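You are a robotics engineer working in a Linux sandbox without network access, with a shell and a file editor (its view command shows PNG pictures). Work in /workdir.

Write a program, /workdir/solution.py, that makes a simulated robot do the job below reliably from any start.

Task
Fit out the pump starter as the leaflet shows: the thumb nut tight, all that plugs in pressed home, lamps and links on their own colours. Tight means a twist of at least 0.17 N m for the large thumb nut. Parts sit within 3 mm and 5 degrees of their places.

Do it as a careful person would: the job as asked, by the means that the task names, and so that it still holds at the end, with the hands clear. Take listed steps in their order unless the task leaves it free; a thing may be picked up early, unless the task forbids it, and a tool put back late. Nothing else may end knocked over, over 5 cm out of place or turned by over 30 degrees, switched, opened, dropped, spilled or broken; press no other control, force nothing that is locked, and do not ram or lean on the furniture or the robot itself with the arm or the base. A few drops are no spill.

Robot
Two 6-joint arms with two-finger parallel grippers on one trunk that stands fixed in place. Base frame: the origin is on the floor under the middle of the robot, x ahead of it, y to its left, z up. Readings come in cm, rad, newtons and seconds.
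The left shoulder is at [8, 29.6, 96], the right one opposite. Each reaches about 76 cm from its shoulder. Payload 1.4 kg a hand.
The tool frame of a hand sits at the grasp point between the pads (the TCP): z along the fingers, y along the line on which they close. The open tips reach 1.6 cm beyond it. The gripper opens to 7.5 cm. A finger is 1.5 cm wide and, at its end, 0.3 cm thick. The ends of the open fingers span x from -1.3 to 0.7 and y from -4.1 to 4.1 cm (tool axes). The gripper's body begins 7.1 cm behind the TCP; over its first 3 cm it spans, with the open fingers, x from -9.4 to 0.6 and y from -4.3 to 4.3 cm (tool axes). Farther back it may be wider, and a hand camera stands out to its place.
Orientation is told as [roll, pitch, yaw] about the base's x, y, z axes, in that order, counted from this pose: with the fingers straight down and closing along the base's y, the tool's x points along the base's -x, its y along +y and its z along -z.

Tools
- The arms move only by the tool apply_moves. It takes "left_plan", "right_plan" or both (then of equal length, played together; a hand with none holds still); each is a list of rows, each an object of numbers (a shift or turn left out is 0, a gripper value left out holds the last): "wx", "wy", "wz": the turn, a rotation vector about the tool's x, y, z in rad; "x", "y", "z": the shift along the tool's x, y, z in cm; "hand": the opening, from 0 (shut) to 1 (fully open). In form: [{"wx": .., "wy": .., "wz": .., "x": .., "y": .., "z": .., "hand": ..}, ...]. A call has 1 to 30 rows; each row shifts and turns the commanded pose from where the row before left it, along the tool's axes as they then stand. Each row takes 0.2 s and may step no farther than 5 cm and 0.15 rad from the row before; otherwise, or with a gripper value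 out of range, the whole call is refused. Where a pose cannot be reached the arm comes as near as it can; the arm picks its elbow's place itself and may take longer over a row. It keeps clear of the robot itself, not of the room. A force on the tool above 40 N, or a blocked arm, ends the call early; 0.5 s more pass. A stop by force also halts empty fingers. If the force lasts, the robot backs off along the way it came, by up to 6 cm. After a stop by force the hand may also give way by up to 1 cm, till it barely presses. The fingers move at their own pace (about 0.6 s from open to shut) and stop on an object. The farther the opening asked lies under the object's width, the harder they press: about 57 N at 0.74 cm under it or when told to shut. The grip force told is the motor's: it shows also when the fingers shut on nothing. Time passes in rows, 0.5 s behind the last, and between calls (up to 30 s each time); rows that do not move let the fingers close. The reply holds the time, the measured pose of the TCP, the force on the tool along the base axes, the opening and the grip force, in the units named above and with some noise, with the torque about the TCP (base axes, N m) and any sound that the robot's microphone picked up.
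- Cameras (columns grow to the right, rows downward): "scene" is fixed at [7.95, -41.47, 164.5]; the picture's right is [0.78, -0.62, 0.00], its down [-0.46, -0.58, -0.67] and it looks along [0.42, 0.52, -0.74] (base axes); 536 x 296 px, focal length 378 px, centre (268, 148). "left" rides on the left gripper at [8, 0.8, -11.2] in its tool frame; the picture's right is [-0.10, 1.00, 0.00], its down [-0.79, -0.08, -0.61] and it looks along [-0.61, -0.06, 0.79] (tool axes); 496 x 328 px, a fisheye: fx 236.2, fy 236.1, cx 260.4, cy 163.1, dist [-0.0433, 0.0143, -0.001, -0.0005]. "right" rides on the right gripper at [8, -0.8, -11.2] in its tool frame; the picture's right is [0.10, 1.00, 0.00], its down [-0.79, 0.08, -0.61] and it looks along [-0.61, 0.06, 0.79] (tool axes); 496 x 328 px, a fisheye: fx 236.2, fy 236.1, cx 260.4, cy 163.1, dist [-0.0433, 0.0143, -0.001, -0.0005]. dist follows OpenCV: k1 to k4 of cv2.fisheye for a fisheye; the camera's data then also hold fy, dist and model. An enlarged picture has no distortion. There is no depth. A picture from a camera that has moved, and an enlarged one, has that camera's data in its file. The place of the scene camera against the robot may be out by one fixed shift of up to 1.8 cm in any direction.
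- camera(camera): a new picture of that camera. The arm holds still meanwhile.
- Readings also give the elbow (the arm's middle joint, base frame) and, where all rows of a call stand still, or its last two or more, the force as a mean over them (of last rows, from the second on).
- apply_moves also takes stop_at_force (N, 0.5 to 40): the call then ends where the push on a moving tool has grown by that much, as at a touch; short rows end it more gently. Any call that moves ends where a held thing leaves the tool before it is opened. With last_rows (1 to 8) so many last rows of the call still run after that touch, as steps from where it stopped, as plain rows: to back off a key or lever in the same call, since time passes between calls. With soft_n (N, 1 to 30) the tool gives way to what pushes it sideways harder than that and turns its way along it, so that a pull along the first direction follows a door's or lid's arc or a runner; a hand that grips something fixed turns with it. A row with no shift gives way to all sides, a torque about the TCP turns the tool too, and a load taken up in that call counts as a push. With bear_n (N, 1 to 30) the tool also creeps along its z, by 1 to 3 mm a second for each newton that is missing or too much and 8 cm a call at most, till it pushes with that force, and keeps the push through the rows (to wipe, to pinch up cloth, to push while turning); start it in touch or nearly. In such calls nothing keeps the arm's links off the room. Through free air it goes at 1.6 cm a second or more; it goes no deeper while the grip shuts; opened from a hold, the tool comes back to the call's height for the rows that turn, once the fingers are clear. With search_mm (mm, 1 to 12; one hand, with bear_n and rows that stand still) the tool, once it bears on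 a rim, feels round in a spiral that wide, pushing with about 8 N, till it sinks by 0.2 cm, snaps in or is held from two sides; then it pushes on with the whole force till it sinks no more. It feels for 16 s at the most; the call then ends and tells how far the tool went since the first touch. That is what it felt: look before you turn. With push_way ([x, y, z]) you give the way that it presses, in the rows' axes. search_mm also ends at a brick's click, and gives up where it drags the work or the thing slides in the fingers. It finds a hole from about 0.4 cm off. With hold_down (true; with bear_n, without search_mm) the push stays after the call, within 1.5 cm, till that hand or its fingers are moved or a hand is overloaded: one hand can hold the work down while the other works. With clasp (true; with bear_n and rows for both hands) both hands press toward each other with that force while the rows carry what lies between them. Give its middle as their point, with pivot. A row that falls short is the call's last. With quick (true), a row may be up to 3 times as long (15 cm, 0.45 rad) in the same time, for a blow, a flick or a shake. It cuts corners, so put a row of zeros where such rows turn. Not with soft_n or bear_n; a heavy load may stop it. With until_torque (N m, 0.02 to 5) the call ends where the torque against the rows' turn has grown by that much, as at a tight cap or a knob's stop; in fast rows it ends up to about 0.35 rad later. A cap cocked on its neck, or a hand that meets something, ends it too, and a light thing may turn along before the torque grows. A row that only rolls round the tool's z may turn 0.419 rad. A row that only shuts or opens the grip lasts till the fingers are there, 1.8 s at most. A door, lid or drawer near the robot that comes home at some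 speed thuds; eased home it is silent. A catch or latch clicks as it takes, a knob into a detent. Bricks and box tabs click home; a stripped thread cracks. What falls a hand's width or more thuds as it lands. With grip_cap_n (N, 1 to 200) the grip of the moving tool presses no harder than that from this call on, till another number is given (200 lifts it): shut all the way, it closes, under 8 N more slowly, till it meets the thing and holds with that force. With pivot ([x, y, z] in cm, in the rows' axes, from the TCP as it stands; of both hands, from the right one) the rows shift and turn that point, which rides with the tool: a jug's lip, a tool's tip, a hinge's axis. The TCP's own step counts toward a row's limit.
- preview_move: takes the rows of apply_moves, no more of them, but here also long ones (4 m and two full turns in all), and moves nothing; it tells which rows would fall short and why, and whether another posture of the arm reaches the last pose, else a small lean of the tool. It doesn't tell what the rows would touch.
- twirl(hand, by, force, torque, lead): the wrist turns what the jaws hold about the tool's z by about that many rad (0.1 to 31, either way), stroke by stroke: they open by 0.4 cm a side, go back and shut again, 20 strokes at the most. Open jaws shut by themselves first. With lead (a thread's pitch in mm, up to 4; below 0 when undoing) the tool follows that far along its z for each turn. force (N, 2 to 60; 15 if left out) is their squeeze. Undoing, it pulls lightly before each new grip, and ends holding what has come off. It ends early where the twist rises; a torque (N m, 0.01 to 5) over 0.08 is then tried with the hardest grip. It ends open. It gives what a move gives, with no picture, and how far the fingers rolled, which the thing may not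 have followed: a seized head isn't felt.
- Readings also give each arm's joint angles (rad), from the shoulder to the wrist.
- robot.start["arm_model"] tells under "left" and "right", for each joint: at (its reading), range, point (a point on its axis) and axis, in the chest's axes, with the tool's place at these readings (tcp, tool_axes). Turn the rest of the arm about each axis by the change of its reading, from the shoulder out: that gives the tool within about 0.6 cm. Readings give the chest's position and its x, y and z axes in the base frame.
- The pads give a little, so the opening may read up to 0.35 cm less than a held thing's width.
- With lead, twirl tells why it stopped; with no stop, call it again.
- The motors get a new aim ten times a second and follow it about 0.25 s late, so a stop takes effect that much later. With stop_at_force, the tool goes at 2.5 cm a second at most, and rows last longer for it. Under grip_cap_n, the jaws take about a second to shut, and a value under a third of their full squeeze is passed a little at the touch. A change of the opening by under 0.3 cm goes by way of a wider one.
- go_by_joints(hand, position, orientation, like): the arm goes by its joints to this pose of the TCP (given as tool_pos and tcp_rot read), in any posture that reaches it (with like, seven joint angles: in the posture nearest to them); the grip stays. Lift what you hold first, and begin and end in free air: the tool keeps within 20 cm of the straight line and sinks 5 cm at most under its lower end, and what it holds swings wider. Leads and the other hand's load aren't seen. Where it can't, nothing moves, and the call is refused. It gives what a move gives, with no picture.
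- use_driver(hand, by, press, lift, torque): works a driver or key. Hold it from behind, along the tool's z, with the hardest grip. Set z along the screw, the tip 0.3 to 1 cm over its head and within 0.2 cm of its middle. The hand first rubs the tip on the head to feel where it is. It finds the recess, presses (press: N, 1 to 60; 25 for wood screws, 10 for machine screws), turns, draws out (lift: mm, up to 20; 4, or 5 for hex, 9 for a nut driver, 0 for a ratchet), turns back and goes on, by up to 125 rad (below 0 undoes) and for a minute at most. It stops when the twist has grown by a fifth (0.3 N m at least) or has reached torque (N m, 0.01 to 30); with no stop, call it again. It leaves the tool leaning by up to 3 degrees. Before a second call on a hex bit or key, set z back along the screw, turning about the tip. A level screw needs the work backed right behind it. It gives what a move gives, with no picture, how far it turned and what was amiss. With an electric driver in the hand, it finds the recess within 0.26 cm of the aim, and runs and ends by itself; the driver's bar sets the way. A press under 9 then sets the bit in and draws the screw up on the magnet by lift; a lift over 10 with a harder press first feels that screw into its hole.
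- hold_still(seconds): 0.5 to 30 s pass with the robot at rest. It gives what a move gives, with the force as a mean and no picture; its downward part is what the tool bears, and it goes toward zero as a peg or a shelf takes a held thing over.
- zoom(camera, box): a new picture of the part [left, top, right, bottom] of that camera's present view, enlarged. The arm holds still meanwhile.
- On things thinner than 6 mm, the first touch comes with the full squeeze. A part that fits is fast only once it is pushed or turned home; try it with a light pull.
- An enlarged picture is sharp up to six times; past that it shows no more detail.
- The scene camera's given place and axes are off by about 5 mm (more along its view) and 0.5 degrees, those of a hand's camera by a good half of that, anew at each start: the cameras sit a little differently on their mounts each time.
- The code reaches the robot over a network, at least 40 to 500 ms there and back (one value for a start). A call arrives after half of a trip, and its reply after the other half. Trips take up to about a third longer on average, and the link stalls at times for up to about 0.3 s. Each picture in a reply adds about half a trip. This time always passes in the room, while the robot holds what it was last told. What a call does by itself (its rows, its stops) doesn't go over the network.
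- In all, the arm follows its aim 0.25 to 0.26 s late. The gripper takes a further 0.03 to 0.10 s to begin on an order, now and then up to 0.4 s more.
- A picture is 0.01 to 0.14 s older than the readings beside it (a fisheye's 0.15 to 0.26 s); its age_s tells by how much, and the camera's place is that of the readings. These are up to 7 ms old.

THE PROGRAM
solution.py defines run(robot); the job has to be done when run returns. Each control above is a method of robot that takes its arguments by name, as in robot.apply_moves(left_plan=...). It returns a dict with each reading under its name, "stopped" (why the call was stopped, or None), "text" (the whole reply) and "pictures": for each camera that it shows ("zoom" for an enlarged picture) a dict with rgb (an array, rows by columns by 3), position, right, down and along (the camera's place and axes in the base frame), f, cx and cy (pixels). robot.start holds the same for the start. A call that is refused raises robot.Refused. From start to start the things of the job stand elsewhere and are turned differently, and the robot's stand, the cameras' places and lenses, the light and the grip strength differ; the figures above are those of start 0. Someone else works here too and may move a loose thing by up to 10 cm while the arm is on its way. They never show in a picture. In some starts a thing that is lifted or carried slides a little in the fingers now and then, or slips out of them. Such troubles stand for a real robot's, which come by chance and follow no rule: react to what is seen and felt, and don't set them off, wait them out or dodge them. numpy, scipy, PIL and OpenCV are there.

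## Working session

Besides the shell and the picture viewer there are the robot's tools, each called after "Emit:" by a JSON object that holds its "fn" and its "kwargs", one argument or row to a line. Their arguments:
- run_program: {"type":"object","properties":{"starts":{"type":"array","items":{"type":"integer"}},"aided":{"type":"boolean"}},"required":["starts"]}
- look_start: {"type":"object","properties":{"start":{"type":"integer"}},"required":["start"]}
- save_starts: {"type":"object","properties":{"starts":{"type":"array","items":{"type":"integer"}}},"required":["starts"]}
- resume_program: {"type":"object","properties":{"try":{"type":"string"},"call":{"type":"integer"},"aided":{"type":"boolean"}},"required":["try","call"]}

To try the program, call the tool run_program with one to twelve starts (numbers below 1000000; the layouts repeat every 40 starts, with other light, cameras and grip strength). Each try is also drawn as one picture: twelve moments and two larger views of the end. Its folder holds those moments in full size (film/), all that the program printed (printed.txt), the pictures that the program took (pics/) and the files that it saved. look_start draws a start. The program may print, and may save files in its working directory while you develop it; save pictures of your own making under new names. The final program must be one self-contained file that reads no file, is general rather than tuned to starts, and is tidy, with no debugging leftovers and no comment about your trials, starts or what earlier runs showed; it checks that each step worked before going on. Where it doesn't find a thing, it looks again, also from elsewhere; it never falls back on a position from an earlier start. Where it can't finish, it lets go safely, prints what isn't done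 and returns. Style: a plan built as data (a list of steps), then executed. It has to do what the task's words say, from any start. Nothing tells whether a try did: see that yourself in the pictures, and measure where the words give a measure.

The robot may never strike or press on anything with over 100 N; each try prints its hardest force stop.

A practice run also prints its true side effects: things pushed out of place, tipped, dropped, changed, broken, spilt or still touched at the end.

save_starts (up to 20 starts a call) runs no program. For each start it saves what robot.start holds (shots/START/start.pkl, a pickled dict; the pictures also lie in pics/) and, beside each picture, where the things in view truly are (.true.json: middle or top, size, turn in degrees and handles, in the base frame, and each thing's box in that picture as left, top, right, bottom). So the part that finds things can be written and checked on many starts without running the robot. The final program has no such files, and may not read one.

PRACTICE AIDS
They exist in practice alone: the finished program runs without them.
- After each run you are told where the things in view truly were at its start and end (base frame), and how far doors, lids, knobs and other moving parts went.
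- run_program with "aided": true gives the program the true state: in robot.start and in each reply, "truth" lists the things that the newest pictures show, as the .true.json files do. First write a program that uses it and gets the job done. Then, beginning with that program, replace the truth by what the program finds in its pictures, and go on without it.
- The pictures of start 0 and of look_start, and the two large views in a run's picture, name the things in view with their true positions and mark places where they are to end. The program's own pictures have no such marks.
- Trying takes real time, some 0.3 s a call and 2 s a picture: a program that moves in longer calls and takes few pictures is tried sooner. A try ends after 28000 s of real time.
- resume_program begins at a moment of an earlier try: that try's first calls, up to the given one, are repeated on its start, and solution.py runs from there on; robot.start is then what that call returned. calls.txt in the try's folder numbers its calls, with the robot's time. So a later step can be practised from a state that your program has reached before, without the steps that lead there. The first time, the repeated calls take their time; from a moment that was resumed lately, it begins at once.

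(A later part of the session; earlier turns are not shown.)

```bash
cd /workdir && cat src/a_geom.py src/b_solid.py && cat devpre.py x0.py x1.py build.py t_plan5.py t9.py
```

```text
"""Fits out the pump starter as its leaflet shows.

The hand cameras measure every part against solid models of the kit.  Lengths are in cm, angles in rad,
poses are 4 x 4 matrices, and `a_b` names the pose of b in the frame of a.
"""
import contextlib
import functools
import itertools
import math
from collections import namedtuple

import cv2
import numpy as np
from numpy.linalg import inv, norm
from scipy.spatial import ConvexHull
from scipy.spatial.transform import Rotation


class Trouble(Exception):
    """A step did not come out as it should."""


# ---------------------------------------------------------------- poses

DEG = math.pi / 180
AHEAD, LEFT, UP = np.eye(3)
FINGERS_DOWN = np.diag([-1.0, 1.0, -1.0])


def turn(vector):
    return Rotation.from_rotvec(vector).as_matrix()


def turn_vector(rotation):
    return Rotation.from_matrix(rotation).as_rotvec()


def pose(rotation=np.eye(3), place=(0, 0, 0)):
    result = np.eye(4)
    result[:3, :3] = rotation
    result[:3, 3] = place
    return result


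def upright(x, y, z=0.0, yaw=0.0):
    return pose(turn([0, 0, yaw]), (x, y, z))


def yaws(count):
    return [upright(0, 0, 0, 2 * math.pi * k / count) for k in range(count)]


def raised(frame, height):
    return upright(0, 0, height) @ frame


def backed(tool, height):
    """The tool pose raised by this height, at first along the planes of its pads."""
    way = UP - tool[:3, 1] * tool[2, 1]
    return upright(*(min(height, 1.3) * way[:2] / way[2]), height) @ tool


def wrap(angle):
    return (angle + math.pi) % (2 * math.pi) - math.pi


def carry(frame, points):
    return np.asarray(points, float) @ frame[:3, :3].T + frame[:3, 3]


def unit(vectors):
    return vectors / (norm(vectors, axis=-1, keepdims=True) + 1e-12)


def dot(first, second):
    return (first * second).sum(-1)


def nudge(six):
    """The pose made of a shift and a rotation vector."""
    return pose(turn(six[3:]), six[:3])


def six_of(frame):
    return np.r_[frame[:3, 3], turn_vector(frame[:3, :3])]


def difference(first, second):
    """The shift and the rotation vector that lead from the first pose to the second, in the outer frame."""
    return np.r_[second[:3, 3] - first[:3, 3], turn_vector(second[:3, :3] @ first[:3, :3].T)]


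def near(first, second, shift, angle):
    change = difference(first, second)
    return norm(change[:3]) < shift and norm(change[3:]) < angle


def offset_by(frames, sixes):
    """Undoes `difference`, for one pose or for a stack of them."""
    result = np.array(frames)
    result[..., :3, :3] = turn(sixes[..., 3:]) @ frames[..., :3, :3]
    result[..., :3, 3] += sixes[..., :3]
    return result


def between(first, second, step, angle):
    """Poses that lead evenly from the first (left out) to the second."""
    change = difference(first, second)
    count = math.ceil(max(norm(change[:3]) / step, norm(change[3:]) / angle, 1e-6))
    return [offset_by(first, change * k / count) for k in range(1, count + 1)]


def adjoint(frame):
    """Carries a small nudge given in a frame over to the frame around it."""
    rotation = frame[:3, :3]
    return np.block([[rotation, np.cross(np.eye(3), frame[:3, 3]) @ rotation], [np.zeros((3, 3)), rotation]])


def doubt_about(frame, shift, angle):
    """The covariance of a pose that may be shifted along, and turned about, the axes of the given frame."""
    lever = adjoint(frame) * np.r_[np.broadcast_to(shift, 3), np.broadcast_to(angle, 3)]
    return lever @ lever.T


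def tool_rotation(yaw, pitch):
    """Fingers down, leaned outward by pitch, heading along yaw."""
    return turn([0, 0, yaw]) @ turn([0, -pitch, 0]) @ FINGERS_DOWN


def square_axes(columns):
    left, _, right = np.linalg.svd(np.transpose(columns))
    return left @ right


# ---------------------------------------------------------------- solid models

class Solid:
    """A convex piece of one colour: the hull of `points`, grown by `bevel`; `glossy` points lie on a mirroring face."""

    def __init__(self, points, colour, bevel=0.0, outlined=True, glossy=False):
        self.points = np.asarray(points, float)
        self.colour, self.bevel, self.outlined = colour, bevel, outlined
        self.glossy = np.broadcast_to(glossy, len(self.points))
        planes = ConvexHull(self.points).equations
        self.planes = planes[np.unique(planes.round(3) + 0.0, axis=0, return_index=True)[1]]
        self.planes[:, 3] -= bevel
        self.centre = (self.points.min(0) + self.points.max(0)) / 2
        self.radius = norm(self.points - self.centre, axis=1).max() + bevel

    def entry(self, eye, rays, margin=0.0):
        """How far along each unit ray from the eye the solid, grown by margin, begins; inf for a miss."""
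        result = np.full(len(rays), np.inf)
        offset = self.centre - eye
        close = offset @ offset - (rays @ offset) ** 2 < (self.radius + 2 * abs(margin)) ** 2
        if close.any():
            slope = rays[close] @ self.planes[:, :3].T
            reach = -(self.planes[:, :3] @ eye + self.planes[:, 3] - margin) / np.where(slope == 0, 1e-12, slope)
            first = np.where(slope < 0, reach, 0).max(1)
            last = np.where(slope >= 0, reach, np.inf).min(1)
            result[close] = np.where(first < last, first, np.inf)
        return result

    def gap(self, points):
        """A lower bound of each point's distance from the solid; below zero inside."""
        return (points @ self.planes[:, :3].T + self.planes[:, 3]).max(-1)

    def outline(self, eye):
        """The silhouette seen from the eye, as pairs of indices into the points."""
        along = unit(self.centre - eye)
        right = unit(np.cross(along, [0.31, 0.53, 0.79]))
        rays = self.points - eye
        depth = rays @ along
        if depth.min() < 0.5:
            return np.zeros((0, 2), int)
        flat = np.stack([rays @ right, rays @ np.cross(along, right)], 1) / depth[:, None]
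        ring = cv2.convexHull((1000 * flat).astype(np.float32), returnPoints=False)[:, 0]
        return np.stack([ring, np.roll(ring, -1)], 1)


Mark = namedtuple("Mark", "points facing colour")
Body = namedtuple("Body", "solids marks", defaults=[()])


def ring_of(x, y, radius, count=32):
    angles = np.arange(count) * 2 * math.pi / count
    return np.stack([x + radius * np.cos(angles), y + radius * np.sin(angles)], 1)


def at_height(outline, z):
    return np.c_[outline, np.full(len(outline), z)]


def block(x, y, length, width, z0, z1, colour, bevel=0.0, corner=0.0):
    """An upright box, `length` along x, with rounded edges and perhaps rounder upright corners."""
    corner = max(corner, bevel)
    outline = []
    for k, (sx, sy) in enumerate([(1, 1), (-1, 1), (-1, -1), (1, -1)]):
        for angle in np.linspace(k, k + 1, 5 if corner > bevel else 1) * math.pi / 2:
            outline.append([x + sx * (length / 2 - corner) + (corner - bevel) * math.cos(angle),
                            y + sy * (width / 2 - corner) + (corner - bevel) * math.sin(angle)])
    return Solid(np.r_[at_height(outline, z0 + bevel), at_height(outline, z1 - bevel)], colour, bevel)


def lathe(x, y, profile, colour, bevel=0.0):
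    """A round piece about an upright axis; the profile lists (radius, height) before the bevel is added."""
    return Solid(np.concatenate([at_height(ring_of(x, y, r), z) for r, z in profile]), colour, bevel)


def drum(x, y, radius, z0, z1, colour, bevel=0.0):
    return lathe(x, y, [(radius - bevel, z0 + bevel), (radius - bevel, z1 - bevel)], colour, bevel)


def with_glossy_top(solid):
    heights = solid.points[:, 2]
    return Solid(solid.points, solid.colour, solid.bevel, glossy=heights == heights.max())


def circle_mark(x, y, z, radius, colour=SHINY):
    return Mark(at_height(ring_of(x, y, radius, 24), z), UP, colour)


def moved(body, frame):
    solids = [Solid(carry(frame, s.points), s.colour, s.bevel, s.outlined, s.glossy) for s in body.solids]
    return Body(solids, [Mark(carry(frame, m.points), frame[:3, :3] @ m.facing, m.colour) for m in body.marks])


def joined(*bodies):
    return Body([s for b in bodies for s in b.solids], [m for b in bodies for m in b.marks])


def first_hits(scene, eye, rays, margin=0.0, skip=None):
    """For rays from the eye into a list of (body, pose): the distance to the first solid and its colour."""
    depth, colour = np.full(len(rays), np.inf), np.full(len(rays), -1)
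    for body, frame in scene:
        local_eye, local_rays = carry(inv(frame), eye), rays @ frame[:3, :3]
        for solid in body.solids:
            entry = solid.entry(local_eye, local_rays, margin)
            if skip is not None:
                entry[skip == id(solid)] = np.inf
            nearer = entry < depth
            depth[nearer], colour[nearer] = entry[nearer], solid.colour
    return depth, colour


import pickle, time, traceback
np.set_printoptions(suppress=True,precision=3,linewidth=200)
class Log:
    me=None
    def __init__(s,robot):
        Log.me=s; s.r=robot; s.start=robot.start; s.Refused=robot.Refused; s.log=[('start',{},s.slim(robot.start))]; s.t0=time.time(); s.shown=0; s.pics=0
    def slim(s,r):
        d={k:v for k,v in r.items() if k not in('pictures',)}
        d['pictures']={c:{k:v for k,v in p.items() if k!='rgb'} for c,p in r.get('pictures',{}).items()}
        return d
    def __getattr__(s,n):
        def f(**k):
            if s.log[-1][0]=='zoom': SNAPS[len(s.log)-1]=snap(Fitter.me)
            r=getattr(s.r,n)(**k); s.log.append((n,k,s.slim(r)))
            if r.get('stopped'): LOG('STOPPED',r['stopped'])
            extra=[l for l in r['text'].split('\n') if n!='zoom' and not l.startswith(('clock','left_','right_','chest','left joints','right joints','stops so far'))]
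            if extra: LOG('SAID',extra)
            return r
        return f
    def save(s): pickle.dump(s.log,open('log.pkl','wb')); pickle.dump(COLOURS,open('colours.pkl','wb')); pickle.dump(SNAPS,open('snaps.pkl','wb'))
LINES=[]
def LOG(*a):
    m=Log.me
    line=(f'[{len(m.log)-1+BASE} {time.time()-m.t0:.0f}s] ' if m else '')+' '.join(str(round(float(x),3)) if isinstance(x,(float,np.floating)) else str(x) for x in a)
    LINES.append(line)
    if ECHO: print(line)
ECHO=False
def overlay(pc,items,others=(),scale=1):
    im=cv2.resize(pc.rgb,None,fx=scale,fy=scale,interpolation=cv2.INTER_CUBIC)
    for body,T in items:
        e=visible_edges(pc,body,T,others,6.)
        if not len(e.points): continue
        _,px,n=project_edges(pc,e,T); d,w=find_edges(pc,px,n,e.colours,1)
        for p,dd,ww in zip(px,d,w):
            cv2.circle(im,tuple(np.round(((p+.5)*scale-.5)*8).astype(int)),6,(0,255,0) if abs(dd)<1.8 and ww>.12 else (255,0,255),-1,cv2.LINE_AA,3)
    return im
SHOWING=True; COLOURS=[]
def SHOW(pictures,body,fit,others,name):
    m=Log.me
    if m and SHOWING:
        m.shown+=1
        if fit.quality>.68:
            pc=pictures[0]; u=np.stack(np.meshgrid(np.arange(2,pc.size[0],4),np.arange(2,pc.size[1],4)),-1); sh=u.shape[:2]; u=u.reshape(-1,2)
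            rays=unit(np.c_[(u-pc.centre)/pc.f,np.ones(len(u))]); dep,lab=first_hits([(body,fit.pose)],np.zeros(3),rays)
            lab[first_hits(others,np.zeros(3),rays,.4)[0]<dep-.5]=-1
            L=lab.reshape(sh).astype(np.float32); k=np.ones((3,3)); ok=((cv2.erode(L,k)==L)&(cv2.dilate(L,k)==L)).ravel()&(lab>=0)
            idx=pc.index[u[:,1],u[:,0]]
            for c in np.unique(lab[ok]): COLOURS.append((name,int(c),np.random.permutation(idx[ok&(lab==c)])[:150].astype(np.int32)))
        cv2.imwrite(f'fit_{len(m.log)-1+BASE:04d}_{name.replace(" ","_")}.jpg',overlay(pictures[0],[(body,fit.pose)],others)[...,::-1],[1,88])
BASE=0
def CHECK(f,tag):
    m=Log.me
    if not m: return
    n=len(m.log)-1+BASE
    def hn(h): return None if h is None else h.side if isinstance(h,Hand) else h.name
    st={'start':getattr(f,'start0',m.start),'things':{k:(hn(t.holder),t.local,getattr(t,'doubt',None),getattr(t,'home',False),{a:getattr(t,a,None) for a in('astray','held_width','last_rest','snapped')}) for k,t in f.things.items()},'votes':f.table_votes.astype(np.float16),
        'hands':{s:{k:v for k,v in h.__dict__.items() if k not in('robot','arm','errors','lens','reply')}|{'sightings':h.errors.sightings,'reply':m.slim(h.reply)} for s,h in f.hands.items()}}
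    pickle.dump(st,open(f'state_{n:04d}.pkl','wb')); LOG('CHECK',tag,n)
    open('lines.txt','w').write('\n'.join(LINES)+'\n')
    if tag in('done','trouble'): m.save()
def restore(r,path):
    global BASE
    st=pickle.load(open(path,'rb')); BASE=int(path[-8:-4]); r.start=st['start']; f=Fitter(r); f.start0=st['start']
    for k,(h,l,*more) in st['things'].items():
        f.things[k].doubt,f.things[k].home=more[:2]; f.things[k].__dict__.update(*more[2:])
        if f.things[k].astray: f.things[k].set_down=spins(f.things[k].folds)
        if h=='board' and f.things[k].home: l=f.things[k].seat
        f.things[k].holder=None if h is None else f.hands.get(h) or f.things[h]; f.things[k].local=l
    f.table_votes=st['votes'].astype(np.float32); f.ground=f.level+f.strange_heights()
    for s,d in st['hands'].items():
        h=f.hands[s]; si=d.pop('sightings'); h.__dict__.update(d)
        if si:
            h.errors.sightings=si[:-1]; rd,e,db=si[-1]; true=offset_by(rd,e); lv=inv(adjoint(pose(true[:3,:3])))
            h.errors.learn(rd.copy(),true,lv@(db-PoseErrors.NOISE)@lv.T)
    return f
def dev_run(body):
    def run(robot):
        r=Log(robot)
        try: body(r)
        except Exception: LOG(traceback.format_exc()); print(traceback.format_exc().strip().split("\n")[-1][-100:])
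        finally:
            r.save(); open('lines.txt','w').write('\n'.join(LINES)+'\n')
    return run
SNAPS={}
def snap(f):
    def hn(h): return None if h is None else h.side if isinstance(h,Hand) else h.name
    return {'things':{k:(hn(t.holder),t.local,getattr(t,'doubt',None),getattr(t,'home',False)) for k,t in f.things.items()},
            'hands':{s:dict(pose=h.pose,mount=h.mount,width=h.width,gain=h.gain,side=s) for s,h in f.hands.items()}}
_init=Fitter.__init__
def _hook(s,r): Fitter.me=s; _init(s,r)
Fitter.__init__=_hook
run=dev_run(run)
def body(r):
    seed=int(abs(r.start['left_tool_pos'][0]*1000+r.start['right_tool_pos'][1]*77))
    rng=np.random.default_rng(seed); f=Fitter(r); f.survey(least=4)
    follow=Hand.follow; armed=[False]
    def slipping(hand,route):
        if armed[0] and f.riders(hand):
            armed[0]=False
            tools=[t for pair in zip([hand.pose,*route],route) for t in between(*pair,1.0,0.12)]
            k=int(rng.uniform(0,1)*len(tools)); follow(hand,[t for t in tools[:k+1][::3]]+[tools[k]])
            LOG('DROP',f.riders(hand)[0].name,f.riders(hand)[0].pose[:3,3].round(1))
            hand.open_to(hand.width+1.5); hand.rest(); hand.open_to(0); return 'slipped'
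        return follow(hand,route)
    Hand.follow=slipping
    groups=[[0,1],[4,5],[6,7],[8,9,10],[11,12,13]]
    for g in rng.permutation(5)[:4]:
        step=PLAN[rng.choice(groups[g])]; armed[0]=True
        try: f.carry_out(step); print(step.part,'ok')
        except Trouble as t: print(step.part,'FAILED'); f.things[step.part].holder=f.things[step.part].local=None; f.things.pop(step.part)
        CHECK(f,'done')
    for h in f.hands.values(): f.park(h)
run=dev_run(body)
import sys,glob,re
src=''.join(open(f).read() for f in sorted(glob.glob('/workdir/src/[a-y]_*.py')))
if len(sys.argv)>1:
    src+='\n\n'+open('/workdir/devpre.py').read()+'\n'+''.join(open(f).read() for f in sys.argv[1:])
else:
    src=''.join(l for l in src.splitlines(True) if not l.rstrip().endswith('# DEV'))
compile(src,'s','exec');open('/workdir/solution.py','w').write(src)
from t_plan import *
import V; V.ECHO=False
def fitter_of(i):
    b=bench_of(i); b.__class__=Fitter; v=b.table_votes
    v[100:500,150:600]=0; v[145:500,150:512]=1; v[337:500,280:430]=0
    b.ground=74+b.strange_heights(); return b
if __name__=='__main__':
  order=[s.part for s in PLAN]
  if len(sys.argv)>3: order=[order[int(k)] for k in sys.argv[3].split(',')]
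  for i in range(int(sys.argv[1]),40,int(sys.argv[2])):
    b=fitter_of(i); out=[]; t=time.time()
    for n in order:
        p=b.things[n]; r=b.route(p); m=r.taking()
        out.append(f'{m.cost:4.1f}{m.hand.side[0]}{"+" if len(r.stops)>1 else " "}'); p.holder,p.local,p.home=b.board,p.seat,True
    print(f'{i:2d}',''.join(out),f'{time.time()-t:.0f}s',flush=True)
from t_plan5 import *
rows=[]
for i in range(40):
    b=bench_of(i); s=b.things['strap'].pose; n=b.things['thumb nut'].pose; h=b.hands['right']; d=s[:2,3]-h.arm.base[:2]
    rows.append((norm(d),i,s[0,3],s[1,3],math.degrees(math.atan2(s[1,0],s[0,0])),math.degrees(math.atan2(d[1],d[0])),n[0,3],n[1,3],norm(n[:2,3]-h.arm.base[:2])))
for r in sorted(rows): print('d %.1f L%d (%.0f,%.0f) hd %.0f rad %.0f nut (%.0f,%.0f) %.0f'%r)
h=b.hands['right']
for pitch in (0,20,30,40,50,55,60,65,70):
    xs=np.arange(40,90,.25); T=np.array([pose(tool_rotation(0,pitch*DEG),(x,h.arm.base[1],75.5)) for x in xs]); r,sp=h.arm.slack(T)
    print(pitch,[round(xs[r>m].max()-h.arm.base[0],1) for m in (0,.5,1.5,3)])
```

```bash
cd /workdir && cat src/d_vision.py src/a_mat.py
```

```text
# ---------------------------------------------------------------- pictures and model fitting

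def colour_features(rgb):
    logs = np.log(np.asarray(rgb, np.float32) + 10)
    return np.stack([logs[..., 0] - logs[..., 1], logs[..., 2] - logs[..., 1], logs.mean(-1)], -1)


def colour_table():
    """For each of 64^3 colours, the probability of each material."""
    levels = np.arange(64) * 4 + 1.5
    features = colour_features(np.stack(np.meshgrid(levels, levels, levels, indexing="ij"), -1).reshape(-1, 3))
    table = np.full((len(features), len(MATERIALS)), 1e-5, np.float32)
    for material, shades in SHADES.items():
        for share, *numbers in shades:
            whiten = np.zeros((3, 3), np.float32)
            whiten[np.triu_indices(3)] = numbers[3:]
            distance = (((features - np.float32(numbers[:3])) @ whiten) ** 2).sum(1)
            table[:, material] += share * whiten.diagonal().prod() * (1 + distance / 8) ** -5.5
    table[-1, GLARE] = 1e6
    return table / table.sum(1, keepdims=True)


class Picture:
    """An undistorted picture, with blurred copies of its colours and of its material maps."""
    WAYS = 6
    table = None

    def __init__(self, data, gain=1.0):
        if Picture.table is None:
            Picture.table = colour_table()
        self.rgb, self.f = data["rgb"], data["f"]
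        self.centre = np.array([data["cx"], data["cy"]]) - 0.5
        self.size = np.array(self.rgb.shape[1::-1])
        self.smooth = cv2.GaussianBlur(self.rgb.astype(np.float32), (0, 0), 0.8)
        self.set_gain(gain)

    def set_gain(self, gain):
        level = np.clip(self.smooth * gain / 4, 0, 63).astype(np.int32)
        self.index = level[..., 0] * 4096 + level[..., 1] * 64 + level[..., 2]
        self.index[self.smooth[..., :2].min(2) > 246] = len(Picture.table) - 1
        self.maps = {}

    def material(self, colour, blur=0.0):
        if (colour, blur) not in self.maps:
            self.maps[colour, blur] = (cv2.GaussianBlur(self.material(colour), (0, 0), blur) if blur else
                                       Picture.table[:, LOOK_ALIKE.get(colour, [colour])].sum(1)[self.index])
        return self.maps[colour, blur]

    def edge_map(self, way, reach):
        """How clear an edge, lying across one of the WAYS, comes within so many pixels of each place."""
        if "edges" not in self.maps:
            shade = np.sqrt(self.smooth + 10)
            slopes = np.stack([cv2.Sobel(shade, -1, *order, scale=0.25) for order in ((1, 0), (0, 1))], -1)
            angles = np.arange(self.WAYS) * math.pi / self.WAYS
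            across = norm(slopes @ np.float32([np.cos(angles), np.sin(angles)]), axis=2)
            self.maps["edges"] = across / (across + 0.6) * (across / (across.max(2, keepdims=True) + 1e-6)) ** 4
        grown = cv2.dilate(np.ascontiguousarray(self.maps["edges"][..., way]), np.ones((reach + 1, reach + 1)))
        return cv2.GaussianBlur(grown, (0, 0), reach / 2)

    def pixels(self, points):
        return self.f * points[..., :2] / np.maximum(points[..., 2:], 0.1) + self.centre

    def shows(self, pixels, border=2):
        return ((pixels > border) & (pixels < self.size - 1 - border)).all(-1)


def sample(image, pixels):
    """The image's values at a grid of places; OpenCV takes only so many rows of them at a time."""
    return np.concatenate([cv2.remap(image, np.ascontiguousarray(pixels[first:first + 30000], np.float32), None,
                                     cv2.INTER_LINEAR, borderMode=cv2.BORDER_REPLICATE)
                           for first in range(0, len(pixels), 30000)])


def pixels_of(picture, frames, points):
    """Where the points show for each of a stack of poses in the camera frame."""
    seen = np.float32(frames[:, :3]).reshape(-1, 4) @ np.float32(np.c_[points, np.ones(len(points))].T)
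    x, y, z = seen.reshape(len(frames), 3, -1).transpose(1, 0, 2)
    scale = picture.f / np.maximum(z, 0.1)
    return np.dstack([x * scale + float(picture.centre[0]), y * scale + float(picture.centre[1])])


Edges = namedtuple("Edges", "points outward colours glossy")


def spread(starts, ends, spacing):
    """Evenly spaced places along a chain of segments: the segment and the fraction of each."""
    lengths = norm(ends - starts, axis=1)
    total = np.r_[0, np.cumsum(lengths)]
    count = max(int(total[-1] / spacing), 6)
    places = (np.arange(count) + 0.5) * total[-1] / count
    index = np.searchsorted(total, places) - 1
    return index, (places - total[index]) / lengths[index]


def edge_points(piece, eye, pairs, fractions):
    """Points on the edges of a solid or a mark, and the way that leads outward across the line of sight."""
    starts, ends = piece.points[pairs[:, 0]], piece.points[pairs[:, 1]]
    points = starts + fractions[:, None] * (ends - starts)
    outward = unit(np.cross(ends - starts, points - eye))
    outward *= np.sign((outward * (points - piece.points.mean(0))).sum(1) + 1e-9)[:, None]
    return points + getattr(piece, "bevel", 0.0) * outward, outward


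def body_edges(body, eye, spacing, around=(), in_view=None):
    """Samples of the body's edges that show from the eye, `spacing` rad apart, all in the body's frame."""
    found = [np.zeros((0, 9))]
    for piece in list(body.solids) + list(body.marks):
        solid, middle = isinstance(piece, Solid), piece.points.mean(0)
        if solid:
            pairs = piece.outline(eye) if piece.outlined else []
        else:
            index = np.arange(len(piece.points))
            pairs = np.stack([index, np.roll(index, -1)], 1) if unit(eye - middle) @ piece.facing > 0.15 else []
        if len(pairs):
            index, fractions = spread(*piece.points[pairs.T], spacing * norm(middle - eye))
            labels = np.tile([piece.colour, id(piece) if solid else 0], (len(index), 1))
            glossy = piece.glossy[pairs[index]].all(1) if solid else np.zeros(len(index))
            found.append(np.c_[np.hstack(edge_points(piece, eye, pairs[index], fractions)), labels, glossy])
    rows = np.concatenate(found)
    if in_view is not None:
        rows = rows[in_view(rows[:, :3])]
    points, outward, colours, owners = rows[:, :3], rows[:, 3:6], rows[:, 6].astype(int), rows[:, 7].astype(np.int64)
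    own = [(body, np.eye(4))]
    distance, rays = norm(points - eye, axis=1), unit(points - eye)
    keep = first_hits(own, eye, rays, -0.03, owners)[0] > distance - 0.12
    keep &= first_hits(around, eye, rays, 0.06)[0] > distance - 0.6
    behind = first_hits(own + list(around), eye, unit(points + 0.08 * outward - eye), 0.0, owners)[1]
    keep &= (behind != colours) | (colours < 0) | (owners == 0)
    return Edges(points[keep], outward[keep], colours[keep], rows[keep, 8] > 0)


def visible_edges(picture, body, cam_body, others, spacing=7.0):
    def in_view(points):
        seen = carry(cam_body, points)
        return picture.shows(picture.pixels(seen), 4) & (seen[:, 2] > 2)

    body_cam = inv(cam_body)
    around = [(other, body_cam @ frame) for other, frame in others]
    edges = body_edges(body, body_cam[:3, 3], spacing / picture.f, around, in_view)
    return edges._replace(colours=np.where(edges.glossy, SHINY, edges.colours))


def project_edges(picture, edges, cam_body):
    points = carry(cam_body, edges.points)
    pixels = picture.pixels(points)
    outward = edges.outward @ cam_body[:3, :3].T
    return points, pixels, unit(outward[:, :2])


def find_edges(picture, pixels, normals, colours, stride, reach=6):
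    """Looks across each predicted edge; returns the distance to the real one in pixels, and a weight."""
    steps = np.arange(-reach - 2, reach + 3) * stride
    lines = pixels[:, None] + steps[None, :, None] * normals[:, None]
    inside = np.full(lines.shape[:2], 0.5, np.float32)
    for colour in np.unique(colours[colours >= 0]):
        inside[colours == colour] = sample(picture.material(colour, 0.5 * stride), lines[colours == colour])
    inside[~picture.shows(lines, 0)] = np.nan
    drop = np.nan_to_num(np.clip(inside[:, :-4] - inside[:, 4:], 0, 1))
    if stride > 1.5:
        strength = np.nan_to_num(np.clip(inside[:, 1:-3] - inside[:, 3:-1], 0, 1))
        score = strength
    else:
        sideways = normals[:, None, ::-1] * [1.5, -1.5]
        shade = np.sqrt(sum(sample(picture.smooth, lines + k * sideways) for k in (-1, 0, 1)) / 3 + 10)
        strength = norm(shade[:, 3:-1] - shade[:, 1:-3], axis=2)
        score = strength / (strength + 0.6) * np.where(colours[:, None] < 0, 0.7, 0.25 + 0.75 * drop)
    peaks = (strength[:, 1:-1] >= strength[:, :-2]) & (strength[:, 1:-1] > strength[:, 2:])
    rating = score[:, 1:-1] * peaks * np.exp(-0.5 * (np.arange(1 - reach, reach) / (0.6 * reach)) ** 2)
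    best, rows = rating.argmax(1) + 1, np.arange(len(pixels))
    before, here, after = (strength[rows, best + k] for k in (-1, 0, 1))
    fine = np.clip(0.5 * (before - after) / np.minimum(before - 2 * here + after, -1e-6), -0.5, 0.5)
    return (best - reach + fine) * stride, score[rows, best] * peaks[rows, best - 1]


def pixel_slopes(picture, edges, cam_body):
    """How a small nudge of the body, in its own frame, moves each edge along its normal in the picture."""
    points, _, normals = project_edges(picture, edges, cam_body)
    slope = np.c_[normals, -(normals * points[:, :2]).sum(1) / points[:, 2]] * picture.f / points[:, 2:]
    slope = slope @ cam_body[:3, :3]
    return np.c_[slope, np.cross(edges.points, slope)]


def colour_along(picture, pixels, colours, blur=0.0):
    """The probability of each sample's own material; the last axis of pixels but one runs over the samples."""
    result = np.ones(pixels.shape[:-1], np.float32)
    for colour in np.unique(colours[colours >= 0]):
        result[:, colours == colour] = sample(picture.material(colour, blur), pixels[:, colours == colour])
    return result


Fit = namedtuple("Fit", "pose quality count doubt")
COARSE, FINE = (8, 4, 2, 1, 1), (3, 1, 1)


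def fit_pose(picture, body, guess, doubt, others=(), strides=COARSE, start=None):
    """Refines the body's pose in the camera frame; `doubt` is the guess's covariance in the body's frame."""
    current, prior = guess if start is None else start, inv(doubt)
    for stride in strides:
        edges = visible_edges(picture, body, current, others)
        if not len(edges.points):
            return Fit(guess, 0.0, 0, doubt)
        _, pixels, normals = project_edges(picture, edges, current)
        slopes = pixel_slopes(picture, edges, current)
        misses, weights = find_edges(picture, pixels, normals, edges.colours, stride)
        step, strayed = np.zeros(6), six_of(inv(guess) @ current)
        for scale in np.array([3, 2, 1.4, 1, 0.8, 0.8]) * stride:
            trust = weights / (1 + ((misses - slopes @ step) / scale) ** 2) ** 2 / (1.5 * stride) ** 2
            information = slopes.T @ (slopes * trust[:, None]) + prior
            step = np.linalg.solve(information, slopes.T @ (trust * misses) - prior @ strayed)
        current = current @ nudge(step)
    tints = colour_along(picture, (pixels - 3 * normals)[None], edges.colours)[0]
    agree = (np.abs(misses - slopes @ step) < 1.8) & (weights > 0.1) & (tints > 0.1)
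    return Fit(current, agree.mean(), int(agree.sum()), inv(information))


def scatter_fit(picture, body, guess, doubt, others):
    """Tries thousands of poses spread as the doubt allows, and refines those whose edges match best."""
    edges = visible_edges(picture, body, guess, others)
    if len(edges.points) < 6:
        return Fit(guess, 0.0, 0, doubt)
    edges = Edges(*(field[::len(field) // 90 + 1] for field in edges))
    _, _, normals = project_edges(picture, edges, guess)
    directions = np.round(np.arctan2(normals[:, 1], normals[:, 0]) * Picture.WAYS / math.pi).astype(int) % Picture.WAYS
    root, random = np.linalg.cholesky(doubt), np.random.default_rng(0)
    chosen = np.zeros((1, 6))
    for width, reach in ((1.3, 6), (0.4, 4), (0.15, 2)):
        draws = np.repeat(chosen, 4000 // len(chosen), 0)
        draws += width * random.standard_normal(draws.shape)
        frames = guess @ offset_by(np.tile(np.eye(4), (len(draws), 1, 1)), draws @ root.T)
        pixels = pixels_of(picture, frames, edges.points)
        match = np.empty(pixels.shape[:2], np.float32)
        for way in np.unique(directions):
            match[:, directions == way] = sample(picture.edge_map(way, reach), pixels[:, directions == way])
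        match *= 0.4 + 0.6 * colour_along(picture, pixels - (reach + 1) * np.float32(normals), edges.colours, 1.5)
        order = np.argsort(0.004 * (draws ** 2).sum(1) - match.mean(1))[:200]
        distinct = []
        for index in order:
            if len(distinct) < 20 and all(np.abs(pixels[index] - pixels[other]).max() > 1.5 * reach for other in distinct):
                distinct.append(index)
        chosen = draws[distinct]
    fits = [fit_pose(picture, body, guess, doubt, others, (1, 1), start) for start in frames[distinct[:3]]]
    return max(fits, key=lambda fit: fit.quality)


def fit_surely(picture, body, guess, doubt, others, strides=COARSE):
    """The plain fit if that is good, else the better of it and a scattered search."""
    fit = fit_pose(picture, body, guess, doubt, others, strides)
    if fit.quality > 0.78:
        return fit
    other = scatter_fit(picture, body, guess, doubt, others)
    return other if other.quality > fit.quality + 0.02 else fit


def fit_warily(picture, body, guess, doubts, others, strides=COARSE):
    """Fits under ever wider doubts, a wider fit counting only if clearly better; also tells whether one did."""
    best = first = fit_surely(picture, body, guess, doubts[0], others, strides)
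    for doubt in doubts[1:]:
        if best.quality < 0.7:
            fit = fit_surely(picture, body, guess, doubt, others)
            if fit.quality > max(best.quality + 0.15, 0.55) and fit.count > max(best.count, 17):
                best = fit
    return best, best is not first


def covered(picture, scene, margin):
    """A map of the pixels that the bodies, given in the camera frame, take up."""
    grid = np.stack(np.meshgrid(*(np.arange(1.5, size, 4) for size in picture.size)), -1)
    rays = unit(np.dstack([(grid - picture.centre) / picture.f, np.ones(grid.shape[:2])]))
    hit = np.isfinite(first_hits(scene, np.zeros(3), rays.reshape(-1, 3), margin)[0])
    return cv2.resize(hit.reshape(grid.shape[:2]).astype(np.float32), tuple(picture.size.tolist()))


def colours_of(body):
    return {piece.colour for piece in [*body.solids, *body.marks] if piece.colour >= 0}


def radius_of(body):
    return max(norm(solid.points[:, :2], axis=1).max() for solid in body.solids)


def polar_places(closest, farthest, step):
    """Frames spread over a ring about the origin, each with its x pointing outward."""
    ranges = np.arange(closest, farthest, step)
    turns = [np.arange(-math.pi, math.pi, step / r) for r in ranges]
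    ranges, turns = np.repeat(ranges, [len(t) for t in turns]), np.concatenate(turns)
    frames = np.tile(np.eye(4), (len(turns), 1, 1))
    frames[:, :3, :3] = turn(turns[:, None] * UP)
    frames[:, :3, 3] = ranges[:, None] * frames[:, :3, 0]
    return frames


def search_ground(picture, camera, body, rests, heights, hidden, known, count=4):
    """The poses on the ground at which the body's coloured outline best matches the picture, with their scores.

    `heights` gives the ground's height at places.  `hidden` maps the pixels that tell nothing, `known` those
    that show other things.
    """
    radius, cam_room = radius_of(body), inv(camera)
    step, inset = 0.35 + radius / 20, 0.3 + radius / 35
    clear = cv2.copyMakeBorder(1 - hidden[1:-1, 1:-1], 1, 1, 1, 1, cv2.BORDER_CONSTANT, value=0)
    tinted = sum(picture.material(colour) for colour in colours_of(body))
    tinted = cv2.dilate(tinted * clear, np.ones((5, 5))) * clear
    floor = np.maximum(picture.material(TABLE, 1.0), known)
    middle = carry(rests[0], np.mean([solid.centre for solid in body.solids], 0))
    found = []
    for closest, farthest in ((1, 14), (14, 25), (25, 40), (40, 60), (60, 80)):
        frames = upright(*camera[:2, 3]) @ polar_places(closest, farthest, step)
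        frames[:, 2, 3] = heights(frames[:, :3, 3])
        eye = np.array([-(closest + farthest) / 2, 0, camera[2, 3] - np.median(frames[:, 2, 3])])
        frames = frames[sample(tinted, pixels_of(picture, cam_room @ frames, [middle * UP]))[:, 0] > 0.4]
        blur = round(0.4 * step * picture.f / norm(eye), 1)
        for rest in rests if len(frames) else ():
            edges = body_edges(body, carry(inv(rest), eye), (0.25 + radius / 6) / norm(eye))
            chosen = np.flatnonzero(edges.colours >= 0)
            points, outward, shades, _ = (field[chosen[::len(chosen) // 60 + 1]] for field in edges)
            points, outward = carry(rest, points), outward @ rest[:3, :3].T
            inner, outer = (pixels_of(picture, cam_room @ frames, points + side * outward) for side in (-inset, inset))
            contrast = colour_along(picture, inner, shades, blur)
            contrast -= colour_along(picture, outer, shades, blur) * sample(clear, outer)
            lowest = np.argsort(points[:, 2] + 0.3 * points[:, 0])[:len(points) // 4 + 1]
            apron = sample(floor, pixels_of(picture, cam_room @ frames, points[lowest] + (inset + 0.6) * outward[lowest]))
            scores = (contrast * sample(clear, inner)).mean(1) + 0.3 * apron.mean(1)
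            found += [(scores[k], frames[k] @ rest) for k in np.argsort(-scores)[:25]]
    best = []
    for score, frame in sorted(found, key=lambda item: -item[0])[:300]:
        changes = (difference(frame, other) for _, other in best)
        if len(best) < count and all(norm(c[:3]) > 1.5 or len(rests) > 1 and norm(c[3:]) > 0.5 for c in changes):
            best.append((score, frame))
    return best


# ---------------------------------------------------------------- materials

MATERIALS = RED, YELLOW, GREEN, BLUE, ORANGE, BLACK, WHITE, PLATE, WOOD, BRASS, GLARE, TABLE = range(12)
SHINY = -2
LOOK_ALIKE = {WHITE: [WHITE, GLARE], YELLOW: [YELLOW, BRASS], BRASS: [BRASS, YELLOW, WOOD, GLARE]}
TABLE_RGB = np.array([160.0, 148.0, 120.0])
# Each material's shades once the table is balanced to TABLE_RGB: a share, the mean of colour_features
# and the upper triangle of a whitening matrix.
SHADES = {
    RED: [(0.1, 1.31, -0.20, 3.69, 3.7, -4.5, 4.2, 11.4, 2.2, 4.3),
          (0.9, 1.11, -0.08, 4.15, 8.9, 2.9, 0.4, 20.5, -4.2, 3.6)],
    YELLOW: [(0.1, 0.25, -1.55, 4.22, 13.7, 13.7, 13.6, 4.2, -1.5, 4.2),
             (0.9, 0.18, -1.24, 4.64, 28.4, 7.5, 5.6, 7.2, -1.1, 3.6)],
    GREEN: [(0.1, -0.55, -0.71, 3.78, 3.9, -4.1, -3.9, 13.6, -3.5, 4.0),
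            (0.9, -0.59, -0.55, 4.28, 18.6, -9.6, -7.3, 20.7, 8.6, 3.5)],
    BLUE: [(0.1, -0.57, 0.86, 3.34, 8.0, -0.2, -0.1, 8.4, 9.1, 5.0),
           (1.0, -0.43, 0.51, 4.34, 15.7, 9.0, -3.1, 26.6, -2.7, 3.7)],
    ORANGE: [(0.2, 0.66, -0.93, 4.20, 8.1, 20.5, -1.6, 10.3, -2.1, 4.8),
             (0.8, 0.62, -0.76, 4.47, 29.6, 14.8, -1.9, 13.8, -3.9, 4.7)],
    BLACK: [(0.8, -0.03, -0.01, 3.63, 18.4, 3.5, -8.2, 26.1, 2.5, 3.0),
            (0.2, 0.04, -0.08, 3.79, 19.2, 11.2, 6.2, 15.5, -3.3, 4.2)],
    WHITE: [(0.1, 0.13, -0.15, 4.79, 14.5, 11.0, -0.8, 21.9, -4.8, 4.8),
            (0.3, 0.02, -0.05, 4.60, 30.0, 5.0, 0.0, 26.0, 0.0, 3.5),
            (1.0, 0.03, -0.07, 5.25, 29.2, 6.0, 2.8, 24.3, -4.8, 3.4)],
    PLATE: [(0.1, 0.01, -0.00, 4.26, 24.1, -8.2, 6.8, 25.3, -0.2, 6.0),
            (1.0, -0.08, -0.02, 4.79, 33.3, 3.8, 3.3, 28.7, 0.6, 4.0)],
    WOOD: [(0.1, 0.25, -0.41, 4.26, 28.1, 4.0, -3.5, 21.4, -3.9, 3.7),
           (1.0, 0.24, -0.40, 4.74, 32.4, -1.0, 8.2, 26.8, 2.5, 3.9)],
    BRASS: [(0.4, 0.32, -1.02, 4.15, 25.1, 8.1, 11.8, 12.0, -0.1, 4.2),
            (0.6, 0.25, -0.80, 4.51, 27.2, 18.1, 3.8, 11.9, -2.8, 5.5)],
    TABLE: [(0.1, 0.07, -0.19, 4.03, 28.8, 6.9, -0.7, 26.0, -3.5, 3.0),
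            (1.0, 0.07, -0.19, 4.89, 34.8, 5.4, -0.6, 29.9, 2.6, 3.9)],
}
```

View /workdir/start0/pics/000_scene.png

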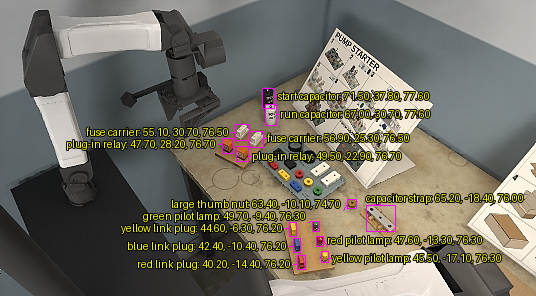

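```bash
cd /workdir && OMP_NUM_THREADS=1 python t9.py 2>&1 | head -60; cat t_plan.py; cat src/e_arm.py | head -80; ls runs | tail -12
```

```text
d 60.3 L0 (65,-18) hd -2 rad 11 nut (63,-10) 61
d 60.6 L15 (65,-15) hd 7 rad 14 nut (54,-11) 51
d 61.2 L25 (65,-13) hd -1 rad 16 nut (70,-4) 69
d 61.6 L6 (66,-18) hd -22 rad 11 nut (67,-9) 64
d 61.7 L21 (66,-15) hd 13 rad 14 nut (60,-12) 57
d 61.8 L26 (65,-12) hd -8 rad 17 nut (55,-7) 54
d 61.8 L35 (66,-15) hd -12 rad 14 nut (58,-13) 55
d 62.1 L4 (66,-16) hd -17 rad 13 nut (59,-6) 59
d 62.2 L10 (67,-17) hd -11 rad 12 nut (58,-10) 56
d 62.3 L12 (67,-18) hd -14 rad 11 nut (60,-13) 57
d 62.4 L3 (65,-10) hd 5 rad 18 nut (58,-14) 54
d 62.6 L32 (65,-10) hd 3 rad 19 nut (59,-9) 57
d 62.6 L9 (67,-15) hd -35 rad 13 nut (55,-12) 52
d 62.7 L38 (67,-15) hd 3 rad 14 nut (59,-5) 58
d 62.7 L13 (66,-12) hd -24 rad 16 nut (58,-11) 55
d 62.8 L28 (67,-15) hd -4 rad 14 nut (60,-12) 57
d 62.9 L31 (66,-13) hd 12 rad 16 nut (59,-17) 55
d 63.1 L18 (67,-14) hd -26 rad 15 nut (57,-11) 54
d 63.2 L22 (68,-17) hd -4 rad 12 nut (56,-6) 56
d 63.3 L8 (68,-17) hd 36 rad 12 nut (56,-13) 52
d 63.3 L33 (68,-17) hd -20 rad 12 nut (68,-7) 66
d 63.4 L19 (66,-10) hd -18 rad 18 nut (57,-10) 54
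d 63.5 L5 (67,-14) hd -8 rad 15 nut (55,-14) 52
d 63.9 L16 (68,-13) hd 8 rad 16 nut (61,-5) 60
d 63.9 L2 (67,-10) hd -25 rad 18 nut (59,-9) 57
d 64.0 L11 (68,-14) hd 0 rad 15 nut (55,-16) 51
d 64.0 L29 (67,-11) hd -3 rad 17 nut (70,-2) 70
d 64.5 L14 (69,-18) hd 4 rad 10 nut (67,-7) 65
d 64.7 L1 (69,-16) hd -18 rad 13 nut (61,-16) 56
d 65.3 L7 (70,-17) hd 13 rad 11 nut (67,-7) 65
d 65.4 L30 (69,-14) hd 0 rad 14 nut (62,-7) 61
d 65.6 L23 (70,-15) hd 7 rad 13 nut (63,-17) 59
d 65.9 L27 (70,-14) hd -18 rad 14 nut (57,-15) 53
d 66.4 L39 (71,-16) hd -5 rad 12 nut (60,-5) 59
d 66.4 L36 (70,-14) hd -15 rad 14 nut (61,-16) 57
d 66.6 L20 (71,-15) hd 25 rad 13 nut (58,-14) 54
d 67.9 L17 (71,-10) hd 8 rad 17 nut (63,-16) 59
d 68.0 L34 (70,-8) hd 10 rad 19 nut (63,-17) 58
d 68.8 L24 (73,-16) hd -13 rad 12 nut (65,-8) 63
d 74.5 L37 (78,-13) hd 7 rad 13 nut (47,-6) 47
0 [np.float64(49.0), np.float64(48.5), np.float64(47.5), np.float64(46.0)]
20 [np.float64(57.5), np.float64(57.0), np.float64(56.0), np.float64(54.5)]
30 [np.float64(61.8), np.float64(61.2), np.float64(60.2), np.float64(58.8)]
40 [np.float64(65.5), np.float64(65.0), np.float64(64.0), np.float64(62.5)]
50 [np.float64(69.0), np.float64(68.5), np.float64(67.5), np.float64(66.0)]
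55 [np.float64(70.5), np.float64(70.0), np.float64(69.0), np.float64(67.5)]
60 [np.float64(72.0), np.float64(71.5), np.float64(70.5), np.float64(69.0)]
65 [np.float64(73.0), np.float64(72.5), np.float64(71.5), np.float64(70.0)]
70 [np.float64(74.0), np.float64(73.5), np.float64(72.5), np.float64(71.0)]
from V import *
import time,sys,json
src=open('models.py').read(); exec(src[src.index('def truth_of'):src.index('def run_views')])
class Fake: pass
def bench_of(i):
    r=Fake();r.start=pickle.load(open(f'shots/{i}/start.pkl','rb'));b=Bench(r);T=truth_of(i)
    b.board.local=upright(60.47,8.01,74)
    for n,k in zip(('fuse block','lamp block','strap rest','start capacitor','run capacitor','thumb nut'),['fuseblock','lampblock','rest','start','run','nut']): b.things[n].local=T.get(k,upright(60,-12,74))
    return b
def desc(T):
    z=T[:3,2];return f'({T[0,3]:.0f},{T[1,3]:.0f}) tilt {np.degrees(np.arccos(-z[2])):.0f} az {np.degrees(np.arctan2(z[1],z[0])):.0f} yax {np.degrees(np.arctan2(-T[0,1],T[1,1])):.0f}'
if __name__=='__main__':
  print(len(PROBES))
  for i in map(int,sys.argv[1:]):
    b=bench_of(i);ground=np.full(GRID_SHAPE,74,np.float32);print('START',i)
    for p in [t for t in b.things.values() if isinstance(t,Part)]:
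        t=time.time();g=grasps_of(p);ter=Terrain(ground,b.known(p));seat=b.board.local@p.seat;out=[]
        for h in b.hands.values():
            c1,t1=best_stances(h,ter,p,p.pose,g,4);c2,t2=best_stances(h,ter,p,seat,g,p.travel+2);c=c1+c2+g.costs;k=c.argmin()
            out.append(f'{h.side[0]} {c1.min():.1f} {c2.min():.1f} '+(f'=> {c[k]:.1f} w{g.widths[k]:.1f} {desc(t1[k])} > {desc(t2[k])}' if np.isfinite(c[k]) else '--'))
        print(f'{p.name[:12]:12s}',len(g.costs),f'{time.time()-t:.1f}s',' | '.join(out))
        p.holder,p.local=b.board,p.seat
# ---------------------------------------------------------------- the arms

def read_pose(reply, side):
    return pose(Rotation.from_euler("xyz", reply[side + "_tcp_rot"]).as_matrix() @ FINGERS_DOWN,
                reply[side + "_tool_pos"])


def camera_pose(data):
    return pose(square_axes([data["right"], data["down"], data["along"]]), data["position"])


class Arm:
    """The joints of one arm in closed form: a swivel, three parallel hinges, a wrist hinge and a roll."""
    STIFFNESS = np.array([8000, 8000, 8000, 1000, 1000, 1000])

    def __init__(self, start, side):
        model = start["arm_model"][side]
        chest = pose(square_axes(start["chest axes"]), start["chest position"])
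        joints = [k for k, (low, high) in enumerate(model["range"]) if high > low]
        self.ranges = np.array(model["range"])[joints]
        points = carry(chest, model["point"])[joints]
        axes = unit(np.array(model["axis"])[joints] @ chest[:3, :3].T)
        tool = chest @ pose(square_axes(model["tool_axes"]), model["tcp"])
        wrist = points[5] + axes[5] * ((points[4] - points[5]) @ axes[5])
        self.wrist = carry(inv(tool), wrist)
        self.base = np.r_[points[0, :2], points[1, 2]]
        self.lengths = norm(np.diff([self.base, *points[1:4], wrist], axis=0), axis=1)
        angles, own_axes = self.chain(tool[None])[:2]
        self.reference, self.signs = angles[0], np.sign(dot(own_axes[0], axes))
        self.readings = np.array(model["at"])[joints]

    def chain(self, tools):
        """For a stack of tool poses: the joints' angles, axes and points, and the reach left over."""
        offset, upper, lower, link = self.lengths
        across, along = tools[:, :3, 0], tools[:, :3, 2]
        wrist = tools[:, :3, :3] @ self.wrist + tools[:, :3, 3]
        out = unit((wrist - self.base) * [1, 1, 0])
        normal = np.cross(UP, out)
        last = unit(along - dot(along, normal)[:, None] * normal)
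        shoulder, hinge, hinge_axis = self.base + offset * out, wrist - link * last, np.cross(normal, last)
        span = norm(hinge - shoulder, axis=1)
        rise = np.arctan2((hinge - shoulder)[:, 2], dot(hinge - shoulder, out))
        bends = [np.arccos(np.clip((a * a + span ** 2 - b * b) / (2 * a * span), -1, 1))
                 for a, b in ((upper, lower), (lower, upper))]
        elbow = shoulder + upper * (np.cos(rise + bends[0])[:, None] * out + np.sin(rise + bends[0])[:, None] * UP)
        angles = [np.arctan2(out[:, 1], out[:, 0]), -rise - bends[0], bends[0] + bends[1],
                  rise - bends[1] - np.arctan2(last[:, 2], dot(last, out)),
                  np.arctan2(-dot(along, normal), dot(along, last)),
                  np.arctan2(dot(np.cross(hinge_axis, across), along), dot(hinge_axis, across))]
        axes = [UP + 0 * out, normal, normal, normal, hinge_axis, along]
        points = [self.base + 0 * out, shoulder, elbow, hinge, wrist, wrist]
        return np.stack(angles, 1), np.stack(axes, 1), np.stack(points, 1), upper + lower - span

    def slack(self, tools):
        """How much reach (cm) and how much turn of the most strained joint (rad) each pose leaves."""
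        angles, _, _, reach = self.chain(tools)
        readings = self.readings + self.signs * wrap(angles - self.reference)
        return reach, np.minimum(readings - self.ranges[:, 0], self.ranges[:, 1] - readings).min(1)

    def jacobians(self, tools):
        angles, axes, points, _ = self.chain(tools)
        return np.concatenate([np.cross(axes, tools[:, None, :3, 3] - points), axes], 2).transpose(0, 2, 1), angles

    def bent(self, tool, changes):
        """The tool's pose once each joint has turned on by so much."""
        _, axes, points, _ = self.chain(tool[None])
        for rotation, point in zip(turn(axes[0] * changes[:, None])[::-1], points[0, ::-1]):
            tool = pose(rotation, point - rotation @ point) @ tool
        return tool

    def give(self, tool, point, force, torque=(0, 0, 0)):
        """How far each soft joint must be aimed ahead to push with a force (N) at a point, and a torque (N cm)."""
        wrench = np.r_[force, np.cross(point - tool[:3, 3], force) + torque]
        return self.jacobians(tool[None])[0][0].T @ wrench / self.STIFFNESS


class PoseErrors:
    """Learns from sightings where the tool truly is for each reading: a Gaussian process over the joints."""
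    SMOOTH = np.diag([0.13] * 3 + [0.003] * 3) ** 2
    RECENT = np.diag([0.05] * 3 + [0.002] * 3) ** 2
021_start61
021_start62
021_start63
022_start63
023_start47
023_start49
023_start50
023_start51
023_start52
023_start80
023_start82
023_start85
```

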